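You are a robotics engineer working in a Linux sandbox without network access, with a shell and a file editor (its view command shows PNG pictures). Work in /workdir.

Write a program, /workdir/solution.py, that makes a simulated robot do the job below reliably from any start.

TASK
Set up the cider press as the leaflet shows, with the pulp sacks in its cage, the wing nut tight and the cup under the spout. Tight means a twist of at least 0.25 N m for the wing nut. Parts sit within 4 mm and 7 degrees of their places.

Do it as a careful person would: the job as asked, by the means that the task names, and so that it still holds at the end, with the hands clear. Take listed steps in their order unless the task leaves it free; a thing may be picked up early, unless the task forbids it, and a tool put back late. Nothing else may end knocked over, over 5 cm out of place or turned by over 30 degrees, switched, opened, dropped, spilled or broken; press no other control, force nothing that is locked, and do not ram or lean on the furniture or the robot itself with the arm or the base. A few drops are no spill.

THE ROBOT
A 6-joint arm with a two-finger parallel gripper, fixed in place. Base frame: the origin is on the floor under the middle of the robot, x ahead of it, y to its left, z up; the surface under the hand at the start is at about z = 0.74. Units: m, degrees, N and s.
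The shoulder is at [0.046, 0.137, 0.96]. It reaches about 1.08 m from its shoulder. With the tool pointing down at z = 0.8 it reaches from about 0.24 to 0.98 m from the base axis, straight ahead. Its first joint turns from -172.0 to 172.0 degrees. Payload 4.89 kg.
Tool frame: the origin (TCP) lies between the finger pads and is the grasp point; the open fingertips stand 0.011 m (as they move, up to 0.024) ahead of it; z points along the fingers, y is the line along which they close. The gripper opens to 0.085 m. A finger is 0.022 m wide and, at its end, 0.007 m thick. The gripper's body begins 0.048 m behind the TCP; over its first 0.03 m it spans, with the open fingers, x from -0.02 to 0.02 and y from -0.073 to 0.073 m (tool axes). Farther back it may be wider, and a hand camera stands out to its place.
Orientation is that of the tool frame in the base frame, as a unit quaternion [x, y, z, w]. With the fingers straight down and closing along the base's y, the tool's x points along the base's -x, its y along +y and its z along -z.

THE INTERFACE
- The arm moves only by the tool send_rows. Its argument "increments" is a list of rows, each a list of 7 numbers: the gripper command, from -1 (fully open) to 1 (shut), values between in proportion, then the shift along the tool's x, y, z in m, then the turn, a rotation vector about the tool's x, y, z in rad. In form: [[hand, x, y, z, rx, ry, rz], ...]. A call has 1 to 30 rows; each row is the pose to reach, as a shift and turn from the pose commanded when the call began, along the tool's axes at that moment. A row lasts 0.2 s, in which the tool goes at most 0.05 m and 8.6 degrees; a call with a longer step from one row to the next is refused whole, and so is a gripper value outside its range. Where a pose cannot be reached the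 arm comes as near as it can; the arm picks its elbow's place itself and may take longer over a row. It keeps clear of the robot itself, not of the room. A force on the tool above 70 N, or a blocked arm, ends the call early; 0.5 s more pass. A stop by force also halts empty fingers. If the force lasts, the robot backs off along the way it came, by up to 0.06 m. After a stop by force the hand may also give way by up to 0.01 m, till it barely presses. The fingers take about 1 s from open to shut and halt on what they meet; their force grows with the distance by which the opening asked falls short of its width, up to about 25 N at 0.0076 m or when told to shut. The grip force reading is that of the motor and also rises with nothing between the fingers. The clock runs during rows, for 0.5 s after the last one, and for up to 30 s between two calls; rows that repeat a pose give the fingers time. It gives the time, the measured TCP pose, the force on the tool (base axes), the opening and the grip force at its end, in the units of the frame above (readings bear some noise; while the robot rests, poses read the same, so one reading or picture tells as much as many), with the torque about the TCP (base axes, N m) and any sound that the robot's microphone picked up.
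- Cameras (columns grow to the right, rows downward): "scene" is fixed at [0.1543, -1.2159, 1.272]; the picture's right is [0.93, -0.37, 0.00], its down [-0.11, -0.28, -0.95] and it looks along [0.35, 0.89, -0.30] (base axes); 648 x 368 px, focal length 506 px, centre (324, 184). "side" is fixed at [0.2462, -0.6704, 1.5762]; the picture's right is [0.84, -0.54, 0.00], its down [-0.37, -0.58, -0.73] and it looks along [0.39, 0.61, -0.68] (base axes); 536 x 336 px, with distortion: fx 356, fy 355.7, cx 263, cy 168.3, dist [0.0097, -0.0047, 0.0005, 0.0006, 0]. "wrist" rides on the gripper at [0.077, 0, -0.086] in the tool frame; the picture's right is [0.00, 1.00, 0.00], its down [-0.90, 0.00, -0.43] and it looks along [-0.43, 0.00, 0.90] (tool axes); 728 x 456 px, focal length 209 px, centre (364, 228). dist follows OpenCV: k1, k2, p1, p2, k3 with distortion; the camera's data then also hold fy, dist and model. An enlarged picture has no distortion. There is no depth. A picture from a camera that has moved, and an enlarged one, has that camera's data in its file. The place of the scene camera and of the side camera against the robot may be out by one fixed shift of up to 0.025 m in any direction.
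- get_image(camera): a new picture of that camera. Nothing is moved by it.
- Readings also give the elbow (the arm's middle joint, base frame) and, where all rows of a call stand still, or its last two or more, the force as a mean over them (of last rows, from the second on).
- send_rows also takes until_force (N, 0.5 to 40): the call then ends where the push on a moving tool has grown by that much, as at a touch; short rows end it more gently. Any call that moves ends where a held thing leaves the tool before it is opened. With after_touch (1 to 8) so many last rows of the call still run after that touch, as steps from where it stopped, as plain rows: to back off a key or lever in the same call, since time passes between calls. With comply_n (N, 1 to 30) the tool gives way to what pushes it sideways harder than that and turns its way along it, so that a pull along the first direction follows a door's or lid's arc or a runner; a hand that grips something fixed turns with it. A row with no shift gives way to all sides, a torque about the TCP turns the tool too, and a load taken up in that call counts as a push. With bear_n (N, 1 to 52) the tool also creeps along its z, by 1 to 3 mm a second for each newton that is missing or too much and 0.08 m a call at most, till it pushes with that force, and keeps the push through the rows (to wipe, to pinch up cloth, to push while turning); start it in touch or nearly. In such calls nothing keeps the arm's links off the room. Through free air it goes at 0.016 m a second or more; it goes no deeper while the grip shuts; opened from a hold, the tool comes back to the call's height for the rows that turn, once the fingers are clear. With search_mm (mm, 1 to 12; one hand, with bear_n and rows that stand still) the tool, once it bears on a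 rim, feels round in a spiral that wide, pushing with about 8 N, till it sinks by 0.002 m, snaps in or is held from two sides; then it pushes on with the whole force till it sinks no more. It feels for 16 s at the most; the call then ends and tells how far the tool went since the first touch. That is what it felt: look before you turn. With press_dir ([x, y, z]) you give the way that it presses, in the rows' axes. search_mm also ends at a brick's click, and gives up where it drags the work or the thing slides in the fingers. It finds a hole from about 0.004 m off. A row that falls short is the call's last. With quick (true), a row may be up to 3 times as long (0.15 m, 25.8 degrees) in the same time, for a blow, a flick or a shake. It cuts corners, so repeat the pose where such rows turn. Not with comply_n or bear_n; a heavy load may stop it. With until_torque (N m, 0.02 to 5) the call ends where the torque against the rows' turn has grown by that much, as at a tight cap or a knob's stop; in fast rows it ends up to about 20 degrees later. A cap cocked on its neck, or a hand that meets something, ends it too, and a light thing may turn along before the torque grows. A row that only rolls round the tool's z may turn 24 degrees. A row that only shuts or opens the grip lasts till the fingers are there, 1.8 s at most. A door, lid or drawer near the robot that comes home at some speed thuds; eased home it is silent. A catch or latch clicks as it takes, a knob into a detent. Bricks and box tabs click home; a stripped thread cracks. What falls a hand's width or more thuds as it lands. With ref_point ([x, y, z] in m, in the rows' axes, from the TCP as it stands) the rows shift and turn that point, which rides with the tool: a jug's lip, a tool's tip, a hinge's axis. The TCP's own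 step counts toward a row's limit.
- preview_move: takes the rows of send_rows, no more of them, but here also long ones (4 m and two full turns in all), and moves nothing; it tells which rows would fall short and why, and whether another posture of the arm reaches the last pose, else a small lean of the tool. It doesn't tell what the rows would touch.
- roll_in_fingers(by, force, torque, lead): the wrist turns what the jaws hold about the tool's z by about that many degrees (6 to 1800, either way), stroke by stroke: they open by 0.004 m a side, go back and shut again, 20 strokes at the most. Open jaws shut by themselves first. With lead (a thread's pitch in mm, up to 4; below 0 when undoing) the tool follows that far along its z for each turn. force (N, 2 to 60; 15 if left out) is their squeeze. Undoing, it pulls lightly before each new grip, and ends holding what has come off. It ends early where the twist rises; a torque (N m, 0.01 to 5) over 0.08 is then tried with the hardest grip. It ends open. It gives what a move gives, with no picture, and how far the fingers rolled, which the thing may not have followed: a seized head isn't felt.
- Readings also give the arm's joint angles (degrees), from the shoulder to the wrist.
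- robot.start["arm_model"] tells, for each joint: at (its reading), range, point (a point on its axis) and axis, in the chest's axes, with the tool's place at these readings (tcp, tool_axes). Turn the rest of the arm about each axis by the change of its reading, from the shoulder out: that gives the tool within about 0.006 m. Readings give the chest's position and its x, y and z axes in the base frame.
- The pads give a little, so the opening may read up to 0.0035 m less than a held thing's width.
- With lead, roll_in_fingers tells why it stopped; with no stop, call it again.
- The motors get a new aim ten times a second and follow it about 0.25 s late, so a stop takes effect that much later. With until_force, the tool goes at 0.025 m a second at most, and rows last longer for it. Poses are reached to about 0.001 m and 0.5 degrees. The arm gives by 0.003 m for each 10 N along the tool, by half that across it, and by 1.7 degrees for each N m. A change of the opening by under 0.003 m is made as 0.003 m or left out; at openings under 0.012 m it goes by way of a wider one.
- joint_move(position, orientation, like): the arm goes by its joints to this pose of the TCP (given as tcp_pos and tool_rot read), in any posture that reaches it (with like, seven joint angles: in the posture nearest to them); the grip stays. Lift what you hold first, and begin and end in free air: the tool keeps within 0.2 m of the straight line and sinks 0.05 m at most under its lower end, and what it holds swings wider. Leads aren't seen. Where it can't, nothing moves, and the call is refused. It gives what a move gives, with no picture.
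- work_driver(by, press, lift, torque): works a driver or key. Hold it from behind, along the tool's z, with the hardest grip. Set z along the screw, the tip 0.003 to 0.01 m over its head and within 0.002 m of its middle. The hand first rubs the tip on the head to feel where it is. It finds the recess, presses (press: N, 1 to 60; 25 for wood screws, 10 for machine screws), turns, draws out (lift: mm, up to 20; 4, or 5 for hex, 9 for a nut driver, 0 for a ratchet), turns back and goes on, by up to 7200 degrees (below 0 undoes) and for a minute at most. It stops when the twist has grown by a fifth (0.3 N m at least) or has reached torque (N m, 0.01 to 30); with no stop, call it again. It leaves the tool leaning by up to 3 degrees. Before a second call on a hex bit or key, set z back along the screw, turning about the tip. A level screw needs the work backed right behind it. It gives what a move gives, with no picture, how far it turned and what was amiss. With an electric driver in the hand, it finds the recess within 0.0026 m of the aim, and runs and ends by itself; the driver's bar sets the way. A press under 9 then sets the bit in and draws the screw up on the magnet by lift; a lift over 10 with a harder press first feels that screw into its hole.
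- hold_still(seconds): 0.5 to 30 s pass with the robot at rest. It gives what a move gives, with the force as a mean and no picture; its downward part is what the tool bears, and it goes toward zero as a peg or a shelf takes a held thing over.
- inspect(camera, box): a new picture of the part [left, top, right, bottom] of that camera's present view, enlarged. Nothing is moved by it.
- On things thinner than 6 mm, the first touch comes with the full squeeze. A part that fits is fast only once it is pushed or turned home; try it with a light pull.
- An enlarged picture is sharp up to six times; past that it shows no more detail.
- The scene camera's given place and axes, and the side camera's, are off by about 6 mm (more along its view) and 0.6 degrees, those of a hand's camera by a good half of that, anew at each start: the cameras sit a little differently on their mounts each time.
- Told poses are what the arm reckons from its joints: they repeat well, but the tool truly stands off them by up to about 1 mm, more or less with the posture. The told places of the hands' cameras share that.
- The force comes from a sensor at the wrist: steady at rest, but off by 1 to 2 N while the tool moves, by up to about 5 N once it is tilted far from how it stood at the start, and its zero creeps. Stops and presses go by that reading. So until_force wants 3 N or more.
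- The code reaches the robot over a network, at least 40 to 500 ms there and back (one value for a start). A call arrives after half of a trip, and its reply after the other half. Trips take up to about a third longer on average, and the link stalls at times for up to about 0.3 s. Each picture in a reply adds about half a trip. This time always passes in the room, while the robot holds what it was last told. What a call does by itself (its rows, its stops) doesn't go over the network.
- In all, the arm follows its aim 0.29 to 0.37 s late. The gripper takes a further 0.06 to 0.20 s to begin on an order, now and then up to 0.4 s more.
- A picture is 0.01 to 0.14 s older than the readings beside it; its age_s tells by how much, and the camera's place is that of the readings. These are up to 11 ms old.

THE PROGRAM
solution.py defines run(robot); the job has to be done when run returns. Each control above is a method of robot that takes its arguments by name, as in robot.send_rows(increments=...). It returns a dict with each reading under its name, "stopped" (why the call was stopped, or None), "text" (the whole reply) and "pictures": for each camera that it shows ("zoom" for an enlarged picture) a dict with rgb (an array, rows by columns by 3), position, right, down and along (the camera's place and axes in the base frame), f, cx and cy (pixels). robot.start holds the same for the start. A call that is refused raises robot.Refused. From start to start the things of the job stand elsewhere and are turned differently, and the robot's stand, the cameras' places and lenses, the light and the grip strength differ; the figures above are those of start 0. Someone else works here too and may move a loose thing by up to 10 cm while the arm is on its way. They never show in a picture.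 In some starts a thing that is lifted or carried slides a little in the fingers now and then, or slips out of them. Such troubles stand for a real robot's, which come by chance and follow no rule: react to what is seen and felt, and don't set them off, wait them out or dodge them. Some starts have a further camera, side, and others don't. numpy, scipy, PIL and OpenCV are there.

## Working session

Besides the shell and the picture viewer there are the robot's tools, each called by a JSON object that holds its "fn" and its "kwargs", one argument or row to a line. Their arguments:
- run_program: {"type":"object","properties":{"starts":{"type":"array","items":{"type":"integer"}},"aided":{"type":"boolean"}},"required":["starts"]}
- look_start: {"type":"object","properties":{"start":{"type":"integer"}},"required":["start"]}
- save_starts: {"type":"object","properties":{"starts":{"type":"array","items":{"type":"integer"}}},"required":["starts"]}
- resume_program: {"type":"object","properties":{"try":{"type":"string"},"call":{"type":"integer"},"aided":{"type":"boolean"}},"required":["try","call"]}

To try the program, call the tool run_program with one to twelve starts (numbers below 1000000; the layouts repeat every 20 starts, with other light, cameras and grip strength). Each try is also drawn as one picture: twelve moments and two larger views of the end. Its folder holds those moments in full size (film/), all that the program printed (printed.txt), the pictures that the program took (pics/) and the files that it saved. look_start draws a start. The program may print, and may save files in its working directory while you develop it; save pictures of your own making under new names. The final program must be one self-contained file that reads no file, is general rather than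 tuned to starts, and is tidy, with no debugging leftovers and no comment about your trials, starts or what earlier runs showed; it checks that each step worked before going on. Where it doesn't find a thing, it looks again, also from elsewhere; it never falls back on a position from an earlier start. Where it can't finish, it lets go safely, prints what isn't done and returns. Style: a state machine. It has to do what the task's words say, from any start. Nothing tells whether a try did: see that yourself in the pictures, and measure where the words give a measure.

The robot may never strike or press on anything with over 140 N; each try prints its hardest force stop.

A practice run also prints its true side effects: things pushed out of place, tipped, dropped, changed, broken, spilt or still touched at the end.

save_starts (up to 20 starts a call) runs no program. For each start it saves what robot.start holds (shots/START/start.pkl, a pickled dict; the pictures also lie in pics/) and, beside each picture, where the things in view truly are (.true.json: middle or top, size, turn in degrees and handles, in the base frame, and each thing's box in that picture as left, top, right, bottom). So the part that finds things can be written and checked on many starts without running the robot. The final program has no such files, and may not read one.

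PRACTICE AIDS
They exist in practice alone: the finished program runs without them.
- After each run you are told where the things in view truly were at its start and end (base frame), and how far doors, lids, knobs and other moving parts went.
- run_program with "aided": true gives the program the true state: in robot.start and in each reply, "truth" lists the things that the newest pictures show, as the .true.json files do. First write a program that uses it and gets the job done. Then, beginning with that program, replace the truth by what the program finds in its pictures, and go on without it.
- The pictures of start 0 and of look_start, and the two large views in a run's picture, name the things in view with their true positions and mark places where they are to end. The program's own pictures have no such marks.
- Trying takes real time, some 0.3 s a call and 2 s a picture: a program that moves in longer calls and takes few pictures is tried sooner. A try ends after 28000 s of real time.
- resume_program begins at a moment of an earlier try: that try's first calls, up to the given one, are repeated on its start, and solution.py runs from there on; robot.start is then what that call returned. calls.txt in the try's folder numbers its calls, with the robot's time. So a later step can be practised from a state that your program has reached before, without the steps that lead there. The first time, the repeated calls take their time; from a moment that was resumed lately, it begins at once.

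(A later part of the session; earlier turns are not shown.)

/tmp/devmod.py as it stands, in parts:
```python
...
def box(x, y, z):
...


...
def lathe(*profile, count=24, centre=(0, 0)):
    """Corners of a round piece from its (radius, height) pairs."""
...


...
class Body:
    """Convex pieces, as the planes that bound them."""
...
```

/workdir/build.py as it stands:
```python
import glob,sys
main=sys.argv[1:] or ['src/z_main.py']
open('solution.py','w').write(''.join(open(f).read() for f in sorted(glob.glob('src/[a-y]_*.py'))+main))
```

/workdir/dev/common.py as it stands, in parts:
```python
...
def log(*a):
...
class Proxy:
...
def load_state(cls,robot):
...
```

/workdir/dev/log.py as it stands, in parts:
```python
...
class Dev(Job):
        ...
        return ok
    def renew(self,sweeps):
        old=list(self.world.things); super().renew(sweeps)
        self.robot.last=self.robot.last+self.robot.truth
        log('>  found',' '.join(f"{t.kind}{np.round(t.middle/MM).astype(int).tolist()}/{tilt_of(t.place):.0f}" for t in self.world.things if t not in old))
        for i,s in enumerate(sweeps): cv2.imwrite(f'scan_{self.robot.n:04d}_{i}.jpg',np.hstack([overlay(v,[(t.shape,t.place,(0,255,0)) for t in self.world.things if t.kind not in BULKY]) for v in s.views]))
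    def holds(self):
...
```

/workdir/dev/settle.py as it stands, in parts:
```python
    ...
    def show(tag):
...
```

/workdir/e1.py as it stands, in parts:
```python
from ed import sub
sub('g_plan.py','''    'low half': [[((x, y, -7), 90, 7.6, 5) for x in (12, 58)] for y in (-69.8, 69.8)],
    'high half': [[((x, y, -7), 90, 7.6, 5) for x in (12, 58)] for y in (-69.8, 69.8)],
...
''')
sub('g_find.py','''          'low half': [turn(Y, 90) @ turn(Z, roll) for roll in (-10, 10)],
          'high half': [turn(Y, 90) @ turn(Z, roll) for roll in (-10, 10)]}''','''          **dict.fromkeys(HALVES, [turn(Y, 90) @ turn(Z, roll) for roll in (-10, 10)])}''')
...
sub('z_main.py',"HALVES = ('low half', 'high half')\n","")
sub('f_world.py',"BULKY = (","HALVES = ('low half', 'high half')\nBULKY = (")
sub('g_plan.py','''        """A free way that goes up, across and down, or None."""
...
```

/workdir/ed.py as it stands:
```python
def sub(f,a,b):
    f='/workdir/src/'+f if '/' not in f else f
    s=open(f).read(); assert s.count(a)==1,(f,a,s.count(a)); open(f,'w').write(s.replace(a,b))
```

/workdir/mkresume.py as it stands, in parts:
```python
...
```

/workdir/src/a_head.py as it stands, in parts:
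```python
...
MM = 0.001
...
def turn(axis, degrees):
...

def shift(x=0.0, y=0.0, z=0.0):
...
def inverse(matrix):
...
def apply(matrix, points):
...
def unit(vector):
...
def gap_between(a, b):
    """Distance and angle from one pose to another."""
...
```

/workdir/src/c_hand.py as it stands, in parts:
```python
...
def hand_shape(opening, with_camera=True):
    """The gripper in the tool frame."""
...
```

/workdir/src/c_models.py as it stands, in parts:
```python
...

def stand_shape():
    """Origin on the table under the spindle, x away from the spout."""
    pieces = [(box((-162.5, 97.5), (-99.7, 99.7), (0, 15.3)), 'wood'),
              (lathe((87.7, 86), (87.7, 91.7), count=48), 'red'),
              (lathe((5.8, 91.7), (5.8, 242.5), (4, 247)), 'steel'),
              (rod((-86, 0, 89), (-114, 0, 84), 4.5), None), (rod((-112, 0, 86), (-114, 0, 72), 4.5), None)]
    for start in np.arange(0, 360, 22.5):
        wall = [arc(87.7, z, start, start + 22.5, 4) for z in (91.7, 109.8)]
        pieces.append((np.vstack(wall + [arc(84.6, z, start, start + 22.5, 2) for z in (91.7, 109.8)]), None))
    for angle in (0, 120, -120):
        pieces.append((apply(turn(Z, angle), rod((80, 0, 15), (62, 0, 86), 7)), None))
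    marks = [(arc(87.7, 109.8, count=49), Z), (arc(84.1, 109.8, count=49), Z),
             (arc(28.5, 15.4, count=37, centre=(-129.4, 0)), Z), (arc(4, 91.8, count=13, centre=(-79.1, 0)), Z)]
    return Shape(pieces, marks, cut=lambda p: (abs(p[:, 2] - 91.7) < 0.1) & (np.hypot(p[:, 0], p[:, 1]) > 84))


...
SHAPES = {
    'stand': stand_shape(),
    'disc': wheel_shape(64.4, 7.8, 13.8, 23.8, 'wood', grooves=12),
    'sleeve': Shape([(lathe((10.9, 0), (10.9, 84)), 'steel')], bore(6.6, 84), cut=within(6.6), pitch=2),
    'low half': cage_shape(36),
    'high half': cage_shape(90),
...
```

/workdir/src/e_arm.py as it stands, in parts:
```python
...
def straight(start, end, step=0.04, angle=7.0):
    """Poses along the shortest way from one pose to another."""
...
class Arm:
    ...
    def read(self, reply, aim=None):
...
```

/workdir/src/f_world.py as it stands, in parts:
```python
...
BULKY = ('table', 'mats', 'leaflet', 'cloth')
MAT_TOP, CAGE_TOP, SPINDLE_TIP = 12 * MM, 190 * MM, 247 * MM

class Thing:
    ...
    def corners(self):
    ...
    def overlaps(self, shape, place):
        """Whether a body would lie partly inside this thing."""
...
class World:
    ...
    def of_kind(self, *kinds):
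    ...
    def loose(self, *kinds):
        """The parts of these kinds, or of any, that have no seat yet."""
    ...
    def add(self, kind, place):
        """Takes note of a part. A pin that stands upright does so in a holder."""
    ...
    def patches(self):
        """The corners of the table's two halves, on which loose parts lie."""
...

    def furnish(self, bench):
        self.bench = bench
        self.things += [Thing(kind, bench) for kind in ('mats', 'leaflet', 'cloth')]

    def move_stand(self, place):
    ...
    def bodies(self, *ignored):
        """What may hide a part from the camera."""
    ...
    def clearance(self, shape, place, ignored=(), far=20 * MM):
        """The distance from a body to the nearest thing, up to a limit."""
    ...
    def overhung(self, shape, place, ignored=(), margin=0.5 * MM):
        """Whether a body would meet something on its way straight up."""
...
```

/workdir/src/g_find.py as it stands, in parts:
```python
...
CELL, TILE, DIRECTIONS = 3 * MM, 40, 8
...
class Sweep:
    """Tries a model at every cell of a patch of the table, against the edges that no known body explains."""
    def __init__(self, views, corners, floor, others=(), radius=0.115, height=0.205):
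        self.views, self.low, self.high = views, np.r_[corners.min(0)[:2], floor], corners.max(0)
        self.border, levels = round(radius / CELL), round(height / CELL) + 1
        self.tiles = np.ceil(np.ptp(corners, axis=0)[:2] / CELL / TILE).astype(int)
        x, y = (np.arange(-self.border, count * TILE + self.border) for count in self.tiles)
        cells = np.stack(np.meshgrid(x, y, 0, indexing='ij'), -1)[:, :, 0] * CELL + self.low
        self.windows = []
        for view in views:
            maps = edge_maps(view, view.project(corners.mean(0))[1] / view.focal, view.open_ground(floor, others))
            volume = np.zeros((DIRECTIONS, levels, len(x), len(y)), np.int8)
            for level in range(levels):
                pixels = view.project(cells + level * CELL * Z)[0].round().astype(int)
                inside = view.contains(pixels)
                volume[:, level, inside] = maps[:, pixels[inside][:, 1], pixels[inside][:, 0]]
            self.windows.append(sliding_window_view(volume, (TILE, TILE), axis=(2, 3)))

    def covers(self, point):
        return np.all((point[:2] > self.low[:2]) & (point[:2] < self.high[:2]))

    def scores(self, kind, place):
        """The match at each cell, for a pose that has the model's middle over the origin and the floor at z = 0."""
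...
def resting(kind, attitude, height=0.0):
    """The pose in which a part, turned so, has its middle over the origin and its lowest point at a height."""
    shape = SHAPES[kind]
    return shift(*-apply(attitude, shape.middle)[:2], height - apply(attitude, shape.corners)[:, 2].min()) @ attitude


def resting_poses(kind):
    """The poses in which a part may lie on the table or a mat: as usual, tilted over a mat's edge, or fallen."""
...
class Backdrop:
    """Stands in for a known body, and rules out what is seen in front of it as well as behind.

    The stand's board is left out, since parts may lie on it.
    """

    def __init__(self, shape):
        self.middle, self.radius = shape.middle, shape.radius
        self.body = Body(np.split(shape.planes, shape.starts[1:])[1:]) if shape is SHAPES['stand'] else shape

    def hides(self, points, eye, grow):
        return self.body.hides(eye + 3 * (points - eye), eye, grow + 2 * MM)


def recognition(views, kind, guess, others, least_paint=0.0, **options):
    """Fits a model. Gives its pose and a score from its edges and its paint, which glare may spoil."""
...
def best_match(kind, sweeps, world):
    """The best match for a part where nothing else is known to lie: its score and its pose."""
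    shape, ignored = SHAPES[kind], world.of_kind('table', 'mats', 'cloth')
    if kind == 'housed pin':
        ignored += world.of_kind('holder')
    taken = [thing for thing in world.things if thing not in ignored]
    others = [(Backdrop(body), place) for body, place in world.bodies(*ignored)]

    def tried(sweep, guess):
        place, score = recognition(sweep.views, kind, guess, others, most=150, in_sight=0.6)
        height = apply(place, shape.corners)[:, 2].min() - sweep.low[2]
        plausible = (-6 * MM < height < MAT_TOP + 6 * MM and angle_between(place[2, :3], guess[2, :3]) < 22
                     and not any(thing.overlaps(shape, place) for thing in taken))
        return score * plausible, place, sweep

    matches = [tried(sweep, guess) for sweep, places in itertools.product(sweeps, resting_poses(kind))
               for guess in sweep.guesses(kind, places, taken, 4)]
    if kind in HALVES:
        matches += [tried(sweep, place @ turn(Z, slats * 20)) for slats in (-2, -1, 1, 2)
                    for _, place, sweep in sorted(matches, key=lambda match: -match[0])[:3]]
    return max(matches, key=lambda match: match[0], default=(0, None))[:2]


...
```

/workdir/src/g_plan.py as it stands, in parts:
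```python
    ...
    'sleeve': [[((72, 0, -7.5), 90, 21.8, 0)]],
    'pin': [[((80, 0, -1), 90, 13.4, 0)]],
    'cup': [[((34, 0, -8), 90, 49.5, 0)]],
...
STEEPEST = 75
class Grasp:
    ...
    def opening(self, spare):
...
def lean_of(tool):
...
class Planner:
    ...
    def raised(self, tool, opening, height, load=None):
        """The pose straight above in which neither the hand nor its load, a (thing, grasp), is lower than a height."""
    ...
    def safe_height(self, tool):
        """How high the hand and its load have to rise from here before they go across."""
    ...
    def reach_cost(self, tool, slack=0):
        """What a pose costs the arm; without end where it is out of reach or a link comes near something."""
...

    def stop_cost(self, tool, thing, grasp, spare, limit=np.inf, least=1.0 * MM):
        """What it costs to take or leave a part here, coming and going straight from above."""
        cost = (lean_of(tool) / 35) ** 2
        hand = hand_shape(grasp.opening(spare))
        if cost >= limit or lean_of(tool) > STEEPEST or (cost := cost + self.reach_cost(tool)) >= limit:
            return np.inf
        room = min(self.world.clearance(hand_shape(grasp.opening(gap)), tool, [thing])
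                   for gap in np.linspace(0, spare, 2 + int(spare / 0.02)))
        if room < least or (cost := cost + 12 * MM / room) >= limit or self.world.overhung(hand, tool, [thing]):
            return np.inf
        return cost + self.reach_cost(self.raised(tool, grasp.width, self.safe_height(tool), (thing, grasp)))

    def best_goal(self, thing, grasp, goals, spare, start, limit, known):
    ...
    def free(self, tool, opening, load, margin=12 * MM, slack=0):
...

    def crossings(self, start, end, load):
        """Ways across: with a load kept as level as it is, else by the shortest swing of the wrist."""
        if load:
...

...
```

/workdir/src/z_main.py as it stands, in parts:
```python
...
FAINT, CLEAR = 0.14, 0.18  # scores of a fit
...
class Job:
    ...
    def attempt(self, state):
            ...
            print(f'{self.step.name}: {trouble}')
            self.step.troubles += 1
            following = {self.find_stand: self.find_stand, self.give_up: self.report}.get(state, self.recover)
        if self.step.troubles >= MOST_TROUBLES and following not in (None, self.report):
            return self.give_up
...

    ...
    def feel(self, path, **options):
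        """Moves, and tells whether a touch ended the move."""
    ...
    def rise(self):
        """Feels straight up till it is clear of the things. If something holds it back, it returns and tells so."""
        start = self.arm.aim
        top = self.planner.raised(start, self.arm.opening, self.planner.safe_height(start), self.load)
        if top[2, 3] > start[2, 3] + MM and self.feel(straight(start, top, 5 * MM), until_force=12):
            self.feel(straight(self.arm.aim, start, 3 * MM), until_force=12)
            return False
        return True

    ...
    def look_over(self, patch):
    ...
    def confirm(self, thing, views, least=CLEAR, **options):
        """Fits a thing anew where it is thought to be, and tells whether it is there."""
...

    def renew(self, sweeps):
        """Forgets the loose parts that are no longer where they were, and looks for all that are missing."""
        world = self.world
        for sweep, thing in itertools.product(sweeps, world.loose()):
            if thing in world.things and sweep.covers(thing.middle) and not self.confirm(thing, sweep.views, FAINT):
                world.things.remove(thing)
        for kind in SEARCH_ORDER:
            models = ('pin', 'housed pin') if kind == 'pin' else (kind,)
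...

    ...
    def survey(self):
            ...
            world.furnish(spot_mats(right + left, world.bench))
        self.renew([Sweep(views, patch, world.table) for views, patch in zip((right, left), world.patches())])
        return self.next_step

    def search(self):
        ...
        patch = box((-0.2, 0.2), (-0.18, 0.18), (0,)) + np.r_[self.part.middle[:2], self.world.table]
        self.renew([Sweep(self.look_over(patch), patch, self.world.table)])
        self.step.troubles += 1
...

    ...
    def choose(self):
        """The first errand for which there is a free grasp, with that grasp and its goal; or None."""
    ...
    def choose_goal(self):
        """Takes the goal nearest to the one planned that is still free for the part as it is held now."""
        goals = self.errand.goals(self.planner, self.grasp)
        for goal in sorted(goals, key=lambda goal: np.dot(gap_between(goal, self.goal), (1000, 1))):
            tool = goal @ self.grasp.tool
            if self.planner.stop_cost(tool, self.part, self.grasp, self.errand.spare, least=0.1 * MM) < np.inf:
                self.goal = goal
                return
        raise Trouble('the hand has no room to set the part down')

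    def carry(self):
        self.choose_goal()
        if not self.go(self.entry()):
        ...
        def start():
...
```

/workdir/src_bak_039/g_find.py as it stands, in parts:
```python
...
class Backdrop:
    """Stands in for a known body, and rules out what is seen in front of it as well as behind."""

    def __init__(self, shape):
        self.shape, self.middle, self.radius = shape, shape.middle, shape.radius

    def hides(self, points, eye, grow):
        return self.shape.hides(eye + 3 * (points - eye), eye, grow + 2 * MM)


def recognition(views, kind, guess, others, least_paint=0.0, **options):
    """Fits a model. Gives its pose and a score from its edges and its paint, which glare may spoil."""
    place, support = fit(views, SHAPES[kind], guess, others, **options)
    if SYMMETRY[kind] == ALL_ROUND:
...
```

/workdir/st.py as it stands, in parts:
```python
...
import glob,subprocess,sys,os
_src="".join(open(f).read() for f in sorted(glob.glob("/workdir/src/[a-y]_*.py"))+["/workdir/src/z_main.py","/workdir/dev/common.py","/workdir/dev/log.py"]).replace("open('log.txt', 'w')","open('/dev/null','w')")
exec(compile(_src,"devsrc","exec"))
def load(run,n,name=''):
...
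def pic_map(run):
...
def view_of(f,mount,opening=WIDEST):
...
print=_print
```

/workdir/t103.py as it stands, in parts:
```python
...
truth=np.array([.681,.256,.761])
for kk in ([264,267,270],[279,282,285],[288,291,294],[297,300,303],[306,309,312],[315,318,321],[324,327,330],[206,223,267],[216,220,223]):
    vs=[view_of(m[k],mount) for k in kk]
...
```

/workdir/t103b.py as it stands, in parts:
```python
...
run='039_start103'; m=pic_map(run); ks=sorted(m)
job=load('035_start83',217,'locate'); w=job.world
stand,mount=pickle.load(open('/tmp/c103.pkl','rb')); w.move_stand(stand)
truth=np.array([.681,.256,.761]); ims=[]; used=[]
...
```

```bash
cd /workdir; export OMP_NUM_THREADS=1; cat > t103c.py <<'E'
exec(open('t103.py').read().split('for kk in')[0])
ignored=w.of_kind('table','mats','cloth'); taken=[t for t in w.things if t not in ignored]
others=[(Backdrop(b),p) for b,p in w.bodies(*ignored)]
for kk in ([206,223,267],[264,267,270],[279,282,285],[288,291,294],[297,300,303]):
    vs=[view_of(m[k],mount) for k in kk]
    best=max((recognition(vs,'pin',shift(*truth[:2],w.table)@resting('pin',turn(Z,yaw)@turn(Y,88),.012),others,most=150,in_sight=.6) for yaw in range(200,250,10)),key=lambda r:r[1])
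    p=best[0]; print(kk,round(best[1],2),apply(p,SHAPES['pin'].middle)/MM,p[:3,2].round(2),[t.kind for t in taken if t.overlaps(SHAPES['pin'],p)])
    sw=Sweep(vs,w.patches()[1],w.table,others)
    places=resting_poses('pin')[2]; sc=np.array([sw.scores('pin',q) for q in places]); b=sc.max(0)
    i,j=((truth-sw.low)[:2]/CELL).round().astype(int); loc=b[i-2:i+3,j-2:j+3]; print('  score near truth',loc.max(),'top',np.sort(b[b==maximum_filter(b,7)])[::-1][:10])
    di,dj=np.unravel_index(loc.argmax(),loc.shape); i+=di-2; j+=dj-2; g=shift(*sw.low+(i*CELL,j*CELL,0))@places[sc[:,i,j].argmax()]
    print('  ',g[:3,2].round(2),apply(g,SHAPES['pin'].middle)/MM,[t.kind for t in taken if t.overlaps(SHAPES['pin'],g)], b[i,j]==maximum_filter(b,7)[i,j])
E
timeout 500 python3 t103c.py
```

```text
[206, 223, 267] 0.43 [679.7 255.3 761.2] [-0.8 -0.6  0.3] []
  score near truth 12896 top [12896  9619  9440  9425  9419  9265  9087  8958  8790  8634]
   [-0.8 -0.6  0. ] [681.4 254.7 758.4] ['stand'] True
[264, 267, 270] 0.36 [680.5 255.3 761.7] [-0.8 -0.6  0.1] []
  score near truth 11818 top [11818  9378  9056  8820  8741  8720  8702  8614  8466  8378]
   [-0.8 -0.6  0. ] [681.4 254.7 758.4] ['stand'] True
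[279, 282, 285] 0.39 [680.7 255.4 761.2] [-0.8 -0.6  0.1] []
  score near truth 10583 top [10583 10036  9412  8759  8564  8476  8439  8425  8280  7996]
   [-0.8 -0.6  0. ] [681.4 254.7 758.4] ['stand'] True
[288, 291, 294] 0.36 [680.7 255.5 760.8] [-0.8 -0.6  0.1] []
  score near truth 7567 top [7630 7567 7092 6880 4114 3820 3659 3407 3407 3349]
   [-0.8 -0.6  0. ] [681.4 254.7 758.4] ['stand'] True
[297, 300, 303] 0.42 [680.6 254.2 758.3] [-0.8 -0.6  0.2] []
  score near truth 9457 top [9457 8578 8194 8034 6924 6785 6556 6420 6323 6205]
   [-0.8 -0.6  0. ] [681.4 254.7 758.4] ['stand'] True
```

View /workdir/runs/039_start103/film.png

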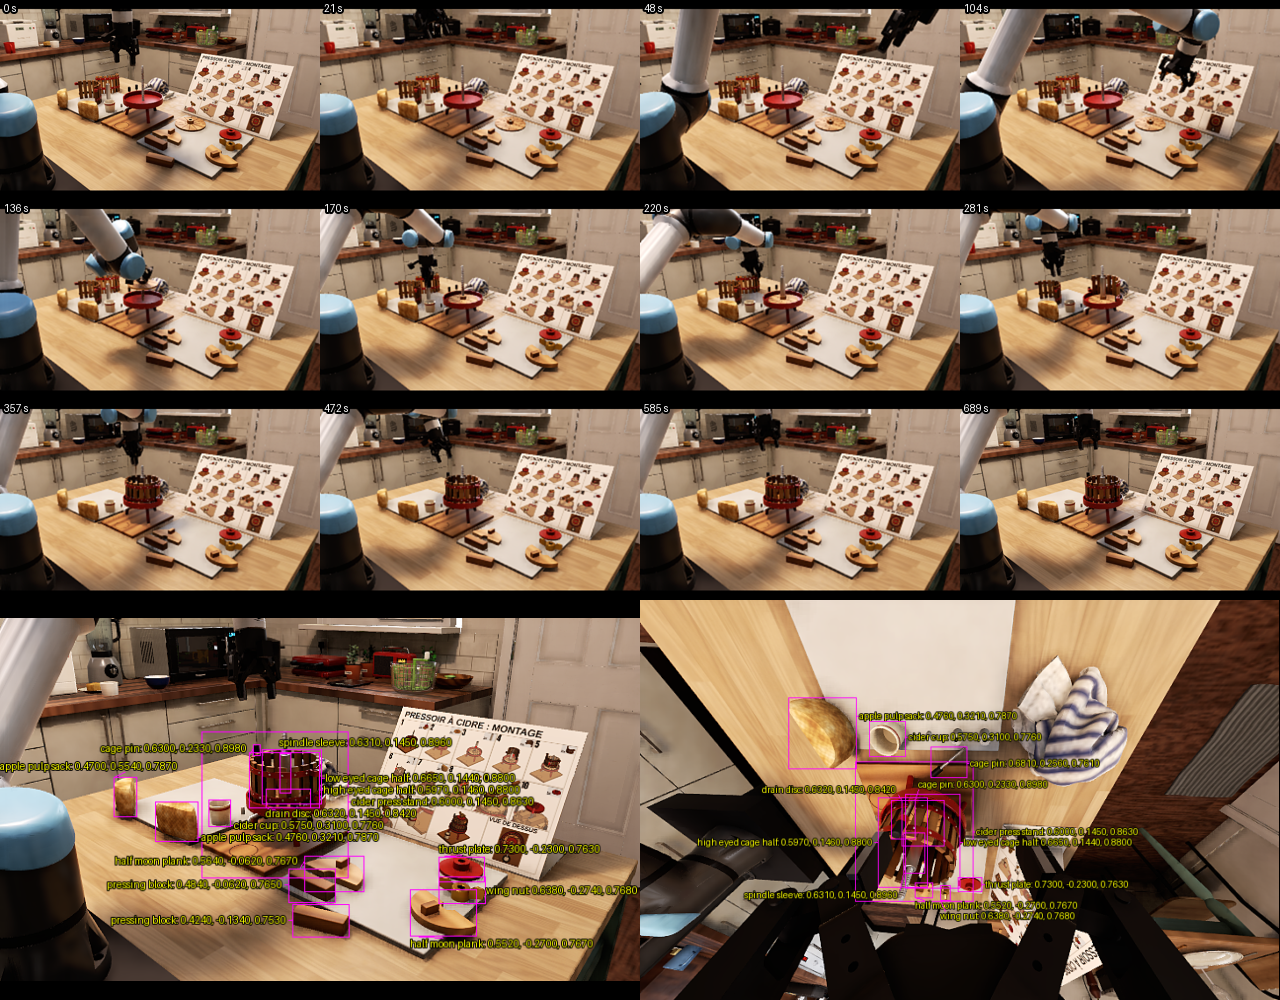

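```bash
cd /workdir; export OMP_NUM_THREADS=1; python3 - <<'E'
from ed import sub
sub('g_find.py','''    """Stands in for a known body, and rules out what is seen in front of it as well as behind.

    The stand's board is left out, since parts may lie on it.
    """

    def __init__(self, shape):
        self.middle, self.radius = shape.middle, shape.radius
        self.body = Body(np.split(shape.planes, shape.starts[1:])[1:]) if shape is SHAPES['stand'] else shape

    def hides(self, points, eye, grow):
        return self.body.hides(eye + 3 * (points - eye), eye, grow + 2 * MM)
''','''    """Stands in for a known body, and rules out what is seen in front of it as well as behind."""

    def __init__(self, shape):
        self.shape, self.middle, self.radius = shape, shape.middle, shape.radius

    def hides(self, points, eye, grow):
        return self.shape.hides(eye + 3 * (points - eye), eye, grow + 2 * MM)


def backdrops(things):
    return [(Backdrop(thing.shape), thing.place) for thing in things if thing.kind not in BULKY]
''')
sub('g_find.py','''    shape, ignored = SHAPES[kind], world.of_kind('table', 'mats', 'cloth')
    if kind == 'housed pin':
        ignored += world.of_kind('holder')
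    taken = [thing for thing in world.things if thing not in ignored]
    others = [(Backdrop(body), place) for body, place in world.bodies(*ignored)]
''','''    shape = SHAPES[kind]
    taken = [thing for thing in world.occupants() if (kind, thing.kind) != ('housed pin', 'holder')]
    others = backdrops(taken)
''')
sub('c_models.py','''def stand_shape():
    """Origin on the table under the spindle, x away from the spout."""
    pieces = [(box((-162.5, 97.5), (-99.7, 99.7), (0, 15.3)), 'wood'),
              (lathe((87.7, 86)''','''def stand_shape(*board):
    """Origin on the table under the spindle, x away from the spout."""
    pieces = [*board,
              (lathe((87.7, 86)''')
sub('c_models.py',"""    'stand': stand_shape(),
""","""    'stand': stand_shape((box((-162.5, 97.5), (-99.7, 99.7), (0, 15.3)), 'wood')),
    'tray': stand_shape(),
""")
sub('f_world.py','''    def furnish(self, bench):''','''    def fringes(self):
        """The patches between and beside those, to which a part may stray."""
        return [apply(self.bench, box((-0.33, 0.23), y, (0,))) for y in ((-0.15, 0.15), (0.45, 0.75), (-0.75, -0.45))]

    def occupants(self):
        """The things that take up room where a part might lie; the stand's board does not."""
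        return [Thing('tray', self.stand.place)] + [thing for thing in self.things
                                                    if thing.kind not in ('stand', 'table', 'mats', 'cloth')]

    def furnish(self, bench):''')
sub('z_main.py','''    def renew(self, sweeps):
        """Forgets the loose parts that are no longer where they were, and looks for all that are missing."""
        world = self.world
        for sweep, thing in itertools.product(sweeps, world.loose()):
            if thing in world.things and sweep.covers(thing.middle) and not self.confirm(thing, sweep.views, FAINT):
                world.things.remove(thing)
''','''    def renew(self, *sightings):
        """Forgets the loose parts that are no longer where they were, and looks for all that are missing.

        A sighting is some pictures and the patch that they show.
        """
        world = self.world
        for (views, patch), thing in itertools.product(sightings, world.loose()):
            shown = np.all((thing.middle > patch.min(0))[:2] & (thing.middle < patch.max(0))[:2])
            if shown and thing in world.things and not self.confirm(thing, views, FAINT):
                world.things.remove(thing)
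        known = backdrops(thing for thing in world.occupants() if thing.kind != 'holder')
        sweeps = [Sweep(views, patch, world.table, known) for views, patch in sightings]
''')
sub('g_find.py','''    def covers(self, point):
        return np.all((point[:2] > self.low[:2]) & (point[:2] < self.high[:2]))

''','')
sub('g_find.py','self.views, self.low, self.high = views, np.r_[corners.min(0)[:2], floor], corners.max(0)','self.views, self.low = views, np.r_[corners.min(0)[:2], floor]')
sub('z_main.py','''        self.renew([Sweep(views, patch, world.table) for views, patch in zip((right, left), world.patches())])
        return self.next_step
''','''        self.renew(*zip((right, left), world.patches()))
        return self.next_step

    def comb(self):
        """Looks for a missing part on the rest of the table."""
        for patch in self.world.fringes():
            if not self.world.loose(self.step.kind):
                self.renew((self.look_over(patch), patch))
        return self.next_step
''')
sub('z_main.py','self.renew([Sweep(self.look_over(patch), patch, self.world.table)])','self.renew((self.look_over(patch), patch))')
sub('z_main.py','''            self.step.troubles += 1
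            return self.survey
''','''            self.step.troubles += 1
            return self.survey if self.step.troubles % 4 < 3 else self.comb
''')
sub('dev/log.py','''    def renew(self,sweeps):
        old=list(self.world.things); super().renew(sweeps)''','''    def renew(self,*sweeps):
        old=list(self.world.things); super().renew(*sweeps)''')
sub('dev/log.py','for v in s.views]))','for v in s[0]]))')
# room at the goal
sub('g_plan.py','''    def stop_cost(self, tool, thing, grasp, spare, limit=np.inf, least=1.0 * MM):
        """What it costs to take or leave a part here, coming and going straight from above."""
        cost = (lean_of(tool) / 35) ** 2
        hand = hand_shape(grasp.opening(spare))
        if cost >= limit or lean_of(tool) > STEEPEST or (cost := cost + self.reach_cost(tool)) >= limit:
            return np.inf
        room = min(self.world.clearance(hand_shape(grasp.opening(gap)), tool, [thing])
                   for gap in np.linspace(0, spare, 2 + int(spare / 0.02)))
        if room < least or (cost := cost + 12 * MM / room) >= limit or self.world.overhung(hand, tool, [thing]):
            return np.inf
        return cost + self.reach_cost(self.raised(tool, grasp.width, self.safe_height(tool), (thing, grasp)))
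''','''    def stop_cost(self, tool, thing, grasp, spare, limit=np.inf, least=1.0 * MM, slack=0):
        """What it costs to take or leave a part here, coming and going straight from above."""
        cost = (lean_of(tool) / 35) ** 2
        if cost >= limit or lean_of(tool) > STEEPEST + slack or (cost := cost + self.reach_cost(tool, slack)) >= limit:
            return np.inf
        room = slack * MM + min(self.world.clearance(hand_shape(grasp.opening(gap)), tool, [thing])
                                for gap in np.linspace(0, spare, 2 + int(spare / 0.02)))
        if (room < least or (cost := cost + 12 * MM / room) >= limit
                or self.world.overhung(hand_shape(grasp.opening(spare)), tool, [thing], (0.5 - slack) * MM)):
            return np.inf
        return cost + self.reach_cost(self.raised(tool, grasp.width, self.safe_height(tool), (thing, grasp)), slack)
''')
sub('z_main.py','''        """Takes the goal nearest to the one planned that is still free for the part as it is held now."""
        goals = self.errand.goals(self.planner, self.grasp)
        for goal in sorted(goals, key=lambda goal: np.dot(gap_between(goal, self.goal), (1000, 1))):
            tool = goal @ self.grasp.tool
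            if self.planner.stop_cost(tool, self.part, self.grasp, self.errand.spare, least=0.1 * MM) < np.inf:
                self.goal = goal
''','''        """Takes the goal nearest to the one planned that is still free for the part as it is held now.

        Where none is, one that is nearly free will do, as the way down is felt.
        """
        goals = sorted(self.errand.goals(self.planner, self.grasp),
                       key=lambda goal: np.dot(gap_between(goal, self.goal), (1000, 1)))
        for slack, goal in itertools.product((0, 1.8), goals):
            if self.planner.stop_cost(goal @ self.grasp.tool, self.part, self.grasp, self.errand.spare, least=0.1 * MM,
                                      slack=slack) < np.inf:
                self.goal = goal
''')
E
cat > t103.py <<'E'
exec(open('st.py').read())
import time
run='039_start103'; m=pic_map(run); ks=sorted(m)
job=load('035_start83',217,'locate'); w=job.world
stand,mount=pickle.load(open('/tmp/c103.pkl','rb')); w.move_stand(stand)
w.things=[t for t in w.things if not(t.kind=='pin' and t.step is None)]
truth=np.array([.681,.256,.761])
for kk in ([264,267,270],[279,282,285],[288,291,294],[297,300,303],[306,309,312],[315,318,321],[324,327,330],[206,223,267],[216,220,223]):
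    vs=[view_of(m[k],mount) for k in kk]
    sw=Sweep(vs,w.patches()[1],w.table,backdrops(t for t in w.occupants() if t.kind!='holder'))
    s,p=best_match('pin',[sw],w); print(kk,round(s,2),apply(p,SHAPES['pin'].middle)/MM,p[:3,2].round(2))
    if kk[0]==264: pin=p
w.add('pin',pin); job.part=w.things[-1]; job.step=job.errand=job.steps[5]; job.banned=[]
pickle.dump(pin,open('/tmp/pin103.pkl','wb'))
t0=time.time(); c=job.choose(); print(c,time.time()-t0)
E
timeout 500 python3 t103.py
```

```text
[264, 267, 270] 0.36 [680.5 255.3 761.7] [-0.8 -0.6  0.1]
[279, 282, 285] 0.33 [681.  255.5 761.1] [-0.8 -0.6  0.1]
[288, 291, 294] 0.36 [680.7 255.5 760.8] [-0.8 -0.6  0.1]
[297, 300, 303] 0.41 [680.6 254.2 758.3] [-0.8 -0.6  0.2]
[306, 309, 312] 0.09 [734.2 271.9 751. ] [-1. -0.  0.]
[315, 318, 321] 0.37 [681.1 254.1 757.4] [-0.8 -0.6  0.2]
[324, 327, 330] 0.44 [680.6 255.  761.3] [-0.8 -0.6  0.1]
[206, 223, 267] 0.42 [679.6 255.1 761.1] [-0.8 -0.6  0.2]
[216, 220, 223] 0.07 [735.2 273.9 744.3] [-1.  -0.   0.1]
None 4.39945125579834
```

```bash
cd /workdir; export OMP_NUM_THREADS=1; python3 - <<'E'
from ed import sub
sub('g_plan.py',"""    'pin': [[((80, 0, -1), 90, 13.4, 0)]],""","""    'pin': [[((80, 0, -1), 90, 13.4, 0)] + [((x, 0, -0.8), 90, 5.8, 4) for x in (15, 32, 50)]],""")
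sub('g_plan.py','''    def crossings(self, start, end, load):''','''    def way_out(self, start, opening, load):
        """Poses from the start to where a load may rise: from under the stand's tray, it has to be drawn out first."""
        world, (thing, grasp) = self.world, load
        place, apart = start @ inverse(grasp.tool), [other for other in world.things if other is not world.stand]
        if apply(place, thing.shape.corners)[:, 2].max() < world.table + TRAY_BASE:
            outward = unit((apply(place, thing.shape.middle) - world.stand.place[:3, 3]) * (1, 1, 0))
            for lift, angle in itertools.product((5 * MM, 20 * MM, 40 * MM), (0, 35, -35, 70, -70)):
                moves, step = [shift(z=lift)], shift(*apply(turn(Z, angle), 5 * MM * outward))
                while world.overhung(thing.shape, moves[-1] @ place, apart, 8 * MM):
                    moves.append(step @ moves[-1])
                if len(moves) == 1:
                    break
                if all(self.free(move @ start, opening, load, MM, self.SLACK) for move in moves):
                    return [start] + [move @ start for move in moves]
        return [start]

    def crossings(self, start, end, load):''')
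sub('f_world.py','MAT_TOP, CAGE_TOP, SPINDLE_TIP = 12 * MM, 190 * MM, 247 * MM','MAT_TOP, TRAY_BASE, CAGE_TOP, SPINDLE_TIP = 12 * MM, 86 * MM, 190 * MM, 247 * MM')
sub('z_main.py','''        start = self.arm.aim
        top = self.planner.raised(start, self.arm.opening, self.planner.safe_height(start), self.load)
        if top[2, 3] > start[2, 3] + MM and self.feel(straight(start, top, 5 * MM), until_force=12):
            self.feel(straight(self.arm.aim, start, 3 * MM), until_force=12)
            return False
''','''        arm, planner = self.arm, self.planner
        way = planner.way_out(arm.aim, arm.opening, self.load) if self.load else [arm.aim]
        top = planner.raised(way[-1], arm.opening, planner.safe_height(way[-1]), self.load)
        if top[2, 3] > way[0][2, 3] + MM and self.feel(way[1:] + straight(way[-1], top, 5 * MM), until_force=12):
            self.feel(straight(arm.aim, way[0], 3 * MM), until_force=12)
            return False
''')
E
cat > t103.py <<'E'
exec(open('st.py').read())
import time
job=load('035_start83',217,'locate'); w=job.world
stand,mount=pickle.load(open('/tmp/c103.pkl','rb')); w.move_stand(stand)
w.things=[t for t in w.things if not(t.kind=='pin' and t.step is None)]
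pin=pickle.load(open('/tmp/pin103.pkl','rb'))
w.add('pin',pin); job.part=w.things[-1]; job.step=job.errand=job.steps[5]; job.banned=[]
t0=time.time(); c=job.choose(); print(c,time.time()-t0)
e,g,goal=c; tool=pin@g.tool; print(g.tool[:3,3]/MM,lean_of(tool),lean_of(goal@g.tool))
t0=time.time(); way=job.planner.way_out(tool,g.width,(job.part,g)); print([((x-tool)[:3,3]/MM).round() for x in way],time.time()-t0)
E
timeout 500 python3 t103.py
```

```text
(<__main__.Shifting object at 0x7fa73b197380>, <__main__.Grasp object at 0x7fa738ba7a10>, array([[-0.1,  0.2, -1. ,  0.8],
       [-0. , -1. , -0.2, -0. ],
       [-1. ,  0. ,  0.1,  0.8],
       [ 0. ,  0. ,  0. ,  1. ]])) 4.58399510383606
[-24.2   0.   44.6] 25.633233588664307 25.64112982242603
[array([0., 0., 0.]), array([0., 0., 5.]), array([2., 5., 5.]), array([4., 9., 5.]), array([ 6., 14.,  5.])] 0.014768838882446289
```

```bash
cd /workdir; sed -n '250,264p' runs/039_start103/calls.txt | tr '\n' ';'; python3 - <<'E'
import pickle
s,m=pickle.load(open('/tmp/c103.pkl','rb'))
open('dev/x103.py','w').write(f'''
class Exp(Dev):
    STOP=('locate','sack')
def run(robot):
    now=robot.start
    job,state=load_state(Exp,Proxy(robot)); job.arm.read(now); w=job.world
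    job.arm.mount=np.array({m.tolist()}); w.move_stand(np.array({s.tolist()}))
    w.things=[t for t in w.things if not(t.kind=='pin' and t.step is None)]
    try: job.run(job.next_step)
    except Exception:
        log(traceback.format_exc()); print(traceback.format_exc()[-300:])
''')
E
python3 mkresume.py 035_start83:217:locate dev/x103.py
```

```text
250 443.1 s send_rows;251 446.9 s send_rows;252 447.1 s inspect;253 447.3 s preview_move;254 450.3 s send_rows;255 450.4 s inspect;256 450.9 s preview_move;257 452.9 s send_rows;258 453.0 s inspect;259 453.2 s preview_move;260 456.1 s send_rows;261 456.3 s inspect;262 456.5 s preview_move;263 461.2 s send_rows;264 461.3 s inspect;runs/035_start83/state_0217_locate.pkl (399.0, 0.6688999999999999, 0.079, 1.059)
```

{"fn": "resume_program", "kwargs": {
  "try": "039_start103",
  "call": 254,
  "aided": true
}}

```text
start 103: the program ran to its end; ended at 918 s after 242 calls; force stops 0; side effects: none; picture: runs/040_start103/film.png
truly, at the start (base frame, m): cider press stand middle [0.6, 0.145, 0.863], turned -90.0 degrees; drain disc middle [0.705, -0.06, 0.764], turned -90.0 degrees; spindle sleeve middle [0.677, 0.451, 0.794], turned 23.0 degrees; low eyed cage half middle [0.762, 0.541, 0.8], turned 178.0 degrees; high eyed cage half middle [0.602, 0.49, 0.802], turned -90.0 degrees; cage pin middle [0.749, 0.308, 0.798], turned -90.0 degrees; apple pulp sack middle [0.47, 0.554, 0.787], turned 57.0 degrees; half moon plank middle [0.564, -0.062, 0.767], turned -90.0 degrees; pressing block middle [0.484, -0.062, 0.765], turned 0.0 degrees; cage pin middle [0.699, 0.308, 0.798], turned -90.0 degrees; apple pulp sack middle [0.476, 0.321, 0.787], turned -80.0 degrees; half moon plank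 middle [0.552, -0.27, 0.767], turned 69.0 degrees; pressing block middle [0.424, -0.134, 0.753], turned 18.0 degrees; thrust plate middle [0.73, -0.23, 0.763], turned -90.0 degrees; cider cup middle [0.575, 0.31, 0.776], turned -90.0 degrees; wing nut middle [0.638, -0.274, 0.768], turned -85.0 degrees
truly, at the end (base frame, m): cider press stand middle [0.6, 0.145, 0.863], turned -90.0 degrees; drain disc middle [0.632, 0.145, 0.842], turned -89.0 degrees; spindle sleeve middle [0.631, 0.145, 0.896], turned -8.0 degrees; low eyed cage half middle [0.666, 0.146, 0.88], turned -90.0 degrees; high eyed cage half middle [0.597, 0.146, 0.88], turned 91.0 degrees; cage pin middle [0.633, 0.059, 0.898], turned 117.0 degrees; apple pulp sack middle [0.47, 0.554, 0.787], turned 57.0 degrees; half moon plank middle [0.564, -0.062, 0.767], turned -90.0 degrees; pressing block middle [0.484, -0.062, 0.765], turned 0.0 degrees; cage pin middle [0.631, 0.234, 0.898], turned 180.0 degrees; apple pulp sack middle [0.476, 0.321, 0.787], turned -80.0 degrees; half moon plank middle [0.552, -0.27, 0.767], turned 69.0 degrees; pressing block middle [0.424, -0.134, 0.753], turned 18.0 degrees; thrust plate middle [0.73, -0.23, 0.763], turned -90.0 degrees; cider cup middle [0.575, 0.31, 0.776], turned -90.0 degrees; wing nut middle [0.638, -0.274, 0.768], turned -85.0 degrees
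right cage pin: the part has slipped out of the fingers
right cage pin: there is no free grasp
right cage pin: there is no free grasp
right cage pin: there is no free grasp
right cage pin: there is no free grasp
right cage pin: there is no free grasp
```

```bash
cd /workdir; grep -v '^  #' runs/040_start103/log.txt | cut -c1-170 | head -150
```

```text
== next_step right cage pin #217 t450
== survey right cage pin #217 t450
>  mount [ 3.9  0.4 -3.9] [0.  0.  0.3] [-0.7 -0.3  0.3]
>  fit#235 plate x3 0.61 moved [-1.1 -1.2 -1.2] 1deg | truth d[ 0.1 -0.2 -0.4] yaw 0 tilt 1/0
>  fit#235 plank x3 0.55 moved [-1.6  0.2  0. ] 3deg | truth d[-0.5  0.4  0.2] yaw 0 tilt 0/0
>  fit#235 plank x3 0.58 moved [ 0.1  0.2 -0.2] 1deg | truth d[ 0.2  0.2 -0.9] yaw 0 tilt 1/0
>  fit#235 nut x3 0.44 moved [-1.7 -0.8 -0.9] 2deg | truth d[-0.  -0.5 -0.8] yaw 0 tilt 1/0
>  fit#235 block x3 0.57 moved [-0.3  1.  -0.6] 1deg | truth d[-0.2  0.1 -0.3] yaw 0 tilt 0/0
>  fit#235 block x3 0.53 moved [-0.6  1.   1.4] 1deg | truth d[-0.3 -0.3  1.1] yaw 0 tilt 1/0
>  fit#235 sack x3 0.40 moved [-1.9 -0.5 -1.2] 1deg | truth d[ 0.4 -0.7 -0.5] yaw -0 tilt 0/0
>  fit#235 sack x3 0.42 moved [-0.1 -0.2 -0.6] 0deg | truth d[-0.9 -0.4 -0.3] yaw 0 tilt 0/0
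>  fit#235 cup x3 0.38 moved [-1.3 -1.2 -2.2] 1deg | truth d[ 0.5 -1.7 -3.5] yaw -0 tilt 1/0
>  found pin[681, 255, 760]/82
== next_step right cage pin #235 t469
== locate right cage pin #235 t469
>  fit#242 pin x2 0.55 moved [-0.3  0.9  2.8] 7deg | truth d[-0.3  0.3  2.2] yaw -1 tilt 75/82
== plan right cage pin #242 t488
== take right cage pin #242 t488
>  grasp lean 33/33 at [-24.2   0.   44.6] Shifting
>  fit#248 pin x1 0.67 moved [ 0.2 -0.6 -1.1] 3deg | truth d[-0.1 -0.2  1.1] yaw 1 tilt 75/82
>  fit#248 pin x3 0.53 moved [ 1.   0.1 -1.4] 7deg | truth d[0.7 0.4 0.8] yaw 1 tilt 82/82
>>! right cage pin: the part has slipped out of the fingers
== recover right cage pin #252 t511
== recheck_stand right cage pin #254 t518
== next_step right cage pin #261 t527
== locate right cage pin #261 t527
>  fit#270 pin x3 0.50 moved [-0.7 -2.2 -3.2] 3deg | truth d[ 0.9 -0.8 -2.4] yaw 0 tilt 80/82
== plan right cage pin #270 t536
>>! right cage pin: there is no free grasp
== recover right cage pin #270 t536
== recheck_stand right cage pin #270 t536
== next_step right cage pin #276 t551
== locate right cage pin #276 t551
>  fit#285 pin x3 0.51 moved [-0.   0.  -0.4] 1deg | truth d[ 0.9 -0.7 -2.8] yaw -0 tilt 79/82
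== plan right cage pin #285 t563
>>! right cage pin: there is no free grasp
== recover right cage pin #285 t563
== recheck_stand right cage pin #285 t563
== next_step right cage pin #291 t594
== locate right cage pin #291 t594
>  fit#301 pin x3 0.50 moved [ 0.1 -0.2 -0.2] 0deg | truth d[ 1.1 -0.9 -3.1] yaw -0 tilt 79/82
== plan right cage pin #301 t606
>>! right cage pin: there is no free grasp
== recover right cage pin #301 t606
== recheck_stand right cage pin #301 t606
== next_step right cage pin #307 t635
== locate right cage pin #307 t635
>  fit#318 pin x3 0.35 moved [ 1.5 -0.2 -2.3] 1deg | truth d[ 2.5 -1.1 -5.3] yaw -0 tilt 79/82
== plan right cage pin #318 t646
>>! right cage pin: there is no free grasp
== recover right cage pin #318 t646
== recheck_stand right cage pin #318 t646
== next_step right cage pin #324 t676
== locate right cage pin #324 t676
>  fit#336 pin x3 0.54 moved [-2.2  0.3  3.7] 1deg | truth d[ 0.3 -0.8 -1.6] yaw -1 tilt 78/82
== plan right cage pin #336 t688
>>! right cage pin: there is no free grasp
== recover right cage pin #336 t688
== recheck_stand right cage pin #337 t711
== next_step right cage pin #343 t719
== locate right cage pin #343 t719
>  fit#354 pin x3 0.54 moved [ 0.   0.2 -0.1] 2deg | truth d[ 0.3 -0.7 -1.7] yaw -0 tilt 80/82
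== plan right cage pin #354 t730
== take right cage pin #354 t730
>  grasp lean 18/18 at [-24.    0.   29.7] Shifting
>  fit#359 pin x1 0.58 moved [0.3 1.  3.3] 1deg | truth d[0.6 0.3 1.6] yaw 1 tilt 80/82
>  fit#359 pin x4 0.51 moved [-0.3  0.5  1.3] 1deg | truth d[ 0.  -0.2 -0.4] yaw 0 tilt 81/82
>  hold#364 0.53 [-0.7  0.4 -0.5] [ 0.  2. -1.] 0.61 [ 0.2 -0.3 -4.4] [-0. -1.  0.] gap 6.0 prior | truth d[-0.3 -0.2 -0.4] yaw 1 tilt 81/82
== carry right cage pin #364 t755
>  hold#370 0.71 [ 0.  -0.5 -0.1] [-0.  0.  1.] 0.73 [ 0.3 -0.5 -0.7] [-0. -0.  1.] gap 6.0 prior | truth d[0.5 0.1 0.4] yaw -1 tilt 80/83
== set_down right cage pin #370 t766
>  lower#373 0.9 F[-0.2 -1.1  0.5]
== release right cage pin #373 t774
== recheck_stand right cage pin #375 t777
== next_step right cage pin #382 t787
== locate right cage pin #382 t787
>  fit#391 pin x3 0.51 moved [-0.2  0.1 -7. ] 4deg | truth d[ 0.7 -0.9 -1.6] yaw 1 tilt 84/87
== plan right cage pin #391 t797
== take right cage pin #391 t797
>  grasp lean 36/48 at [-21.5  -0.   92.6] Parking
>  fit#395 pin x1 0.54 moved [-0.3  0.9  1.7] 1deg | truth d[0.5 0.  0.1] yaw 2 tilt 85/87
>  fit#395 pin x4 0.55 moved [-0.1  0.4  0.8] 1deg | truth d[ 0.6 -0.5 -0.8] yaw 2 tilt 85/87
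>  hold#400 0.49 [-0.5 -0.  -0.9] [-0. -1. -0.] 0.53 [ 1.5  0.  -3.6] [-0. -1. -0.] gap 13.7 prior | truth d[-0.5 -0.5 -0.2] yaw 2 tilt 85/87
== carry right cage pin #400 t814
>  hold#406 0.62 [0.2 0.  0.2] [-0. -1. -0.] 0.66 [-3.2 -0.3  5.2] [-0. -1. -0.] gap 13.7 prior | truth d[-0.1 -0.2 -0.7] yaw -1 tilt 0/1
== set_down right cage pin #406 t827
>  lower#410 1.4 F[1.  0.8 1.3]
== release right cage pin #410 t838
== recheck_stand right cage pin #412 t841
== next_step right cage pin #419 t852
== locate right cage pin #419 t852
>  fit#428 pin x3 0.59 moved [-0.9 -1.2 -2.7] 1deg | truth d[ 0.3 -0.8 -0.6] yaw -2 tilt 1/1
== plan right cage pin #428 t861
== take right cage pin #428 t861
>  grasp lean 9/8 at [-10.6  -0.   98.4] PinStep
>  fit#431 pin x1 0.61 moved [-0.5  0.9  0.2] 0deg | truth d[-0.2  0.1 -0.4] yaw -2 tilt 1/1
>  fit#431 pin x4 0.63 moved [-0.2  0.   0.6] 0deg | truth d[ 0.1 -0.7  0.1] yaw -2 tilt 1/1
>  hold#436 0.60 [-1.  -0.2 -1. ] [ 0. -1.  0.] 0.61 [ 0.4 -0.1 -3.7] [ 0. -2.  0.] gap 13.7 prior | truth d[-0.6 -1.  -0.2] yaw -2 tilt 1/1
== carry right cage pin #436 t879
>  hold#442 0.75 [-0.   0.  -0.2] [-0.  0. -0.] 0.73 [0.  0.1 3.3] [-0.  4. -0.] gap 13.7 prior | truth d[-0.5 -1.5  0.7] yaw -2 tilt 0/1
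>  stand 0.64/0.64 [ 0.2 -0.6  0. ] [ 0. -0.  0.]
== set_down right cage pin #443 t891
>  lower#447 4.9 F[ 0.4 -0.3 -0.1]
== release right cage pin #447 t903
== locate right cage pin #449 t906
>  fit#459 pin x3 0.55 moved [-0.  -0.7 -0.9] 1deg | truth d[-0.7 -0.5 -0.7] yaw -2 tilt 1/0
== check right cage pin #459 t918
>  settle pin 0.52 0.52 error [ 0.4 -0.9 -0.2] 0 | truth d[-0.3 -0.7 -0.1] yaw -2 tilt 0/0
>> right cage pin: miss 0.26 TRUE [0.5 0.8 0.3] yaw 0 tilt 0 t918
>  settle high half 0.33 0.33 error [ 0.2 -0.8 -0.1] 1 | truth d[ 1.3 -0.4  0.2] yaw -0 tilt 0/0
>> high-eyed cage half: miss 0.49 TRUE [-2.5  1.   0. ] yaw 1 tilt 0 t918
>  settle low half 0.31 0.31 error [ 0.9  1.  -0.5] 0 | truth d[-0.7 -0.2  0. ] yaw 0 tilt 0/0
>> low-eyed cage half: miss 0.44 TRUE [0.6 1.  0. ] yaw 0 tilt 0 t918
== next_step right cage pin #459 t918
== locate far pulp sack #459 t918
```

```bash
cd /workdir; grep -E '^  #(24[6-9]|25[0-4]|36[0-4]) ' runs/040_start103/log.txt | cut -c1-260; python3 - <<'E'
import cv2,numpy as np
ims=[cv2.imread(f'runs/040_start103/{n}.jpg') for n in ('fit_0248_3','fit_0270_3')]
cv2.imwrite('v/a.png',cv2.resize(np.vstack(ims),None,fx=.7,fy=.7,interpolation=cv2.INTER_AREA))
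E
```

```text
  #246 t500 send2  p[686.7 260.9 891.7] F[-0.5 -0.7 -0.5] T[0.1, 0.03, -0.05] gap19.7 g0  
  #247 t504 send2 {'until_force': 6} p[686.5 261.2 831.2] F[-0.5 -0.3 -0.2] T[0.06, 0.01, -0.02] gap19.7 g0  
  #249 t505 send1  p[685.4 259.8 816.1] F[-0.3 -0.3  0. ] T[0.06, 0.02, -0.02] gap19.7 g0  
  #250 t508 send11 {'until_force': 5} p[684.9 259.5 785.6] F[-0.5 -0.6  0.3] T[0.11, -0.03, -0.05] gap19.7 g0  
  #251 t510 send1  p[685.5 259.8 788.4] F[ 0.  -0.7  5.9] T[0.1, 0.01, -0.06] gap0.0 g30  mean force: [-0.27, -0.51, 4.07]
  #252 t511 send28 {'until_force': 12} p[689.4 268.  790.3] F[-0.2 -0.7 -0.7] T[0.08, 0.03, -0.05] gap0.0 g32 stopped in row 4: the held thing left the tool; the commanded pose is now the measured one stopped in row 4: the held thing left the tool; the command
  #253 t512 send1  p[689.4 268.2 790.4] F[-0.7 -0.8 -0.5] T[0.11, -0.01, -0.03] gap6.0 g0  mean force: [-0.48, -0.69, -0.39]
  #254 t518 send23 {'until_force': 12} p[689.2 268.1 902.1] F[-0.2 -0.3 -0.6] T[0.03, 0.06, -0.04] gap6.0 g0  
  #360 t744 send1  p[695.8 267.2 809. ] F[-0.3 -0.5 -0.2] T[0.1, -0.04, -0.01] gap19.7 g0  
  #361 t747 send10 {'until_force': 5} p[695.8 267.  781.6] F[0.1 0.  0.1] T[0.04, 0.03, 0.0] gap19.7 g0  
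  #362 t748 send1  p[695.7 267.  781.6] F[-0.3 -0.3 -0.3] T[0.09, 0.0, -0.01] gap6.0 g38  mean force: [-0.28, -0.36, -0.16]
  #363 t755 send29 {'until_force': 12} p[701.4 280.9 906.6] F[-0.1 -0.4 -1.2] T[0.06, 0.06, -0.03] gap6.0 g39  
```

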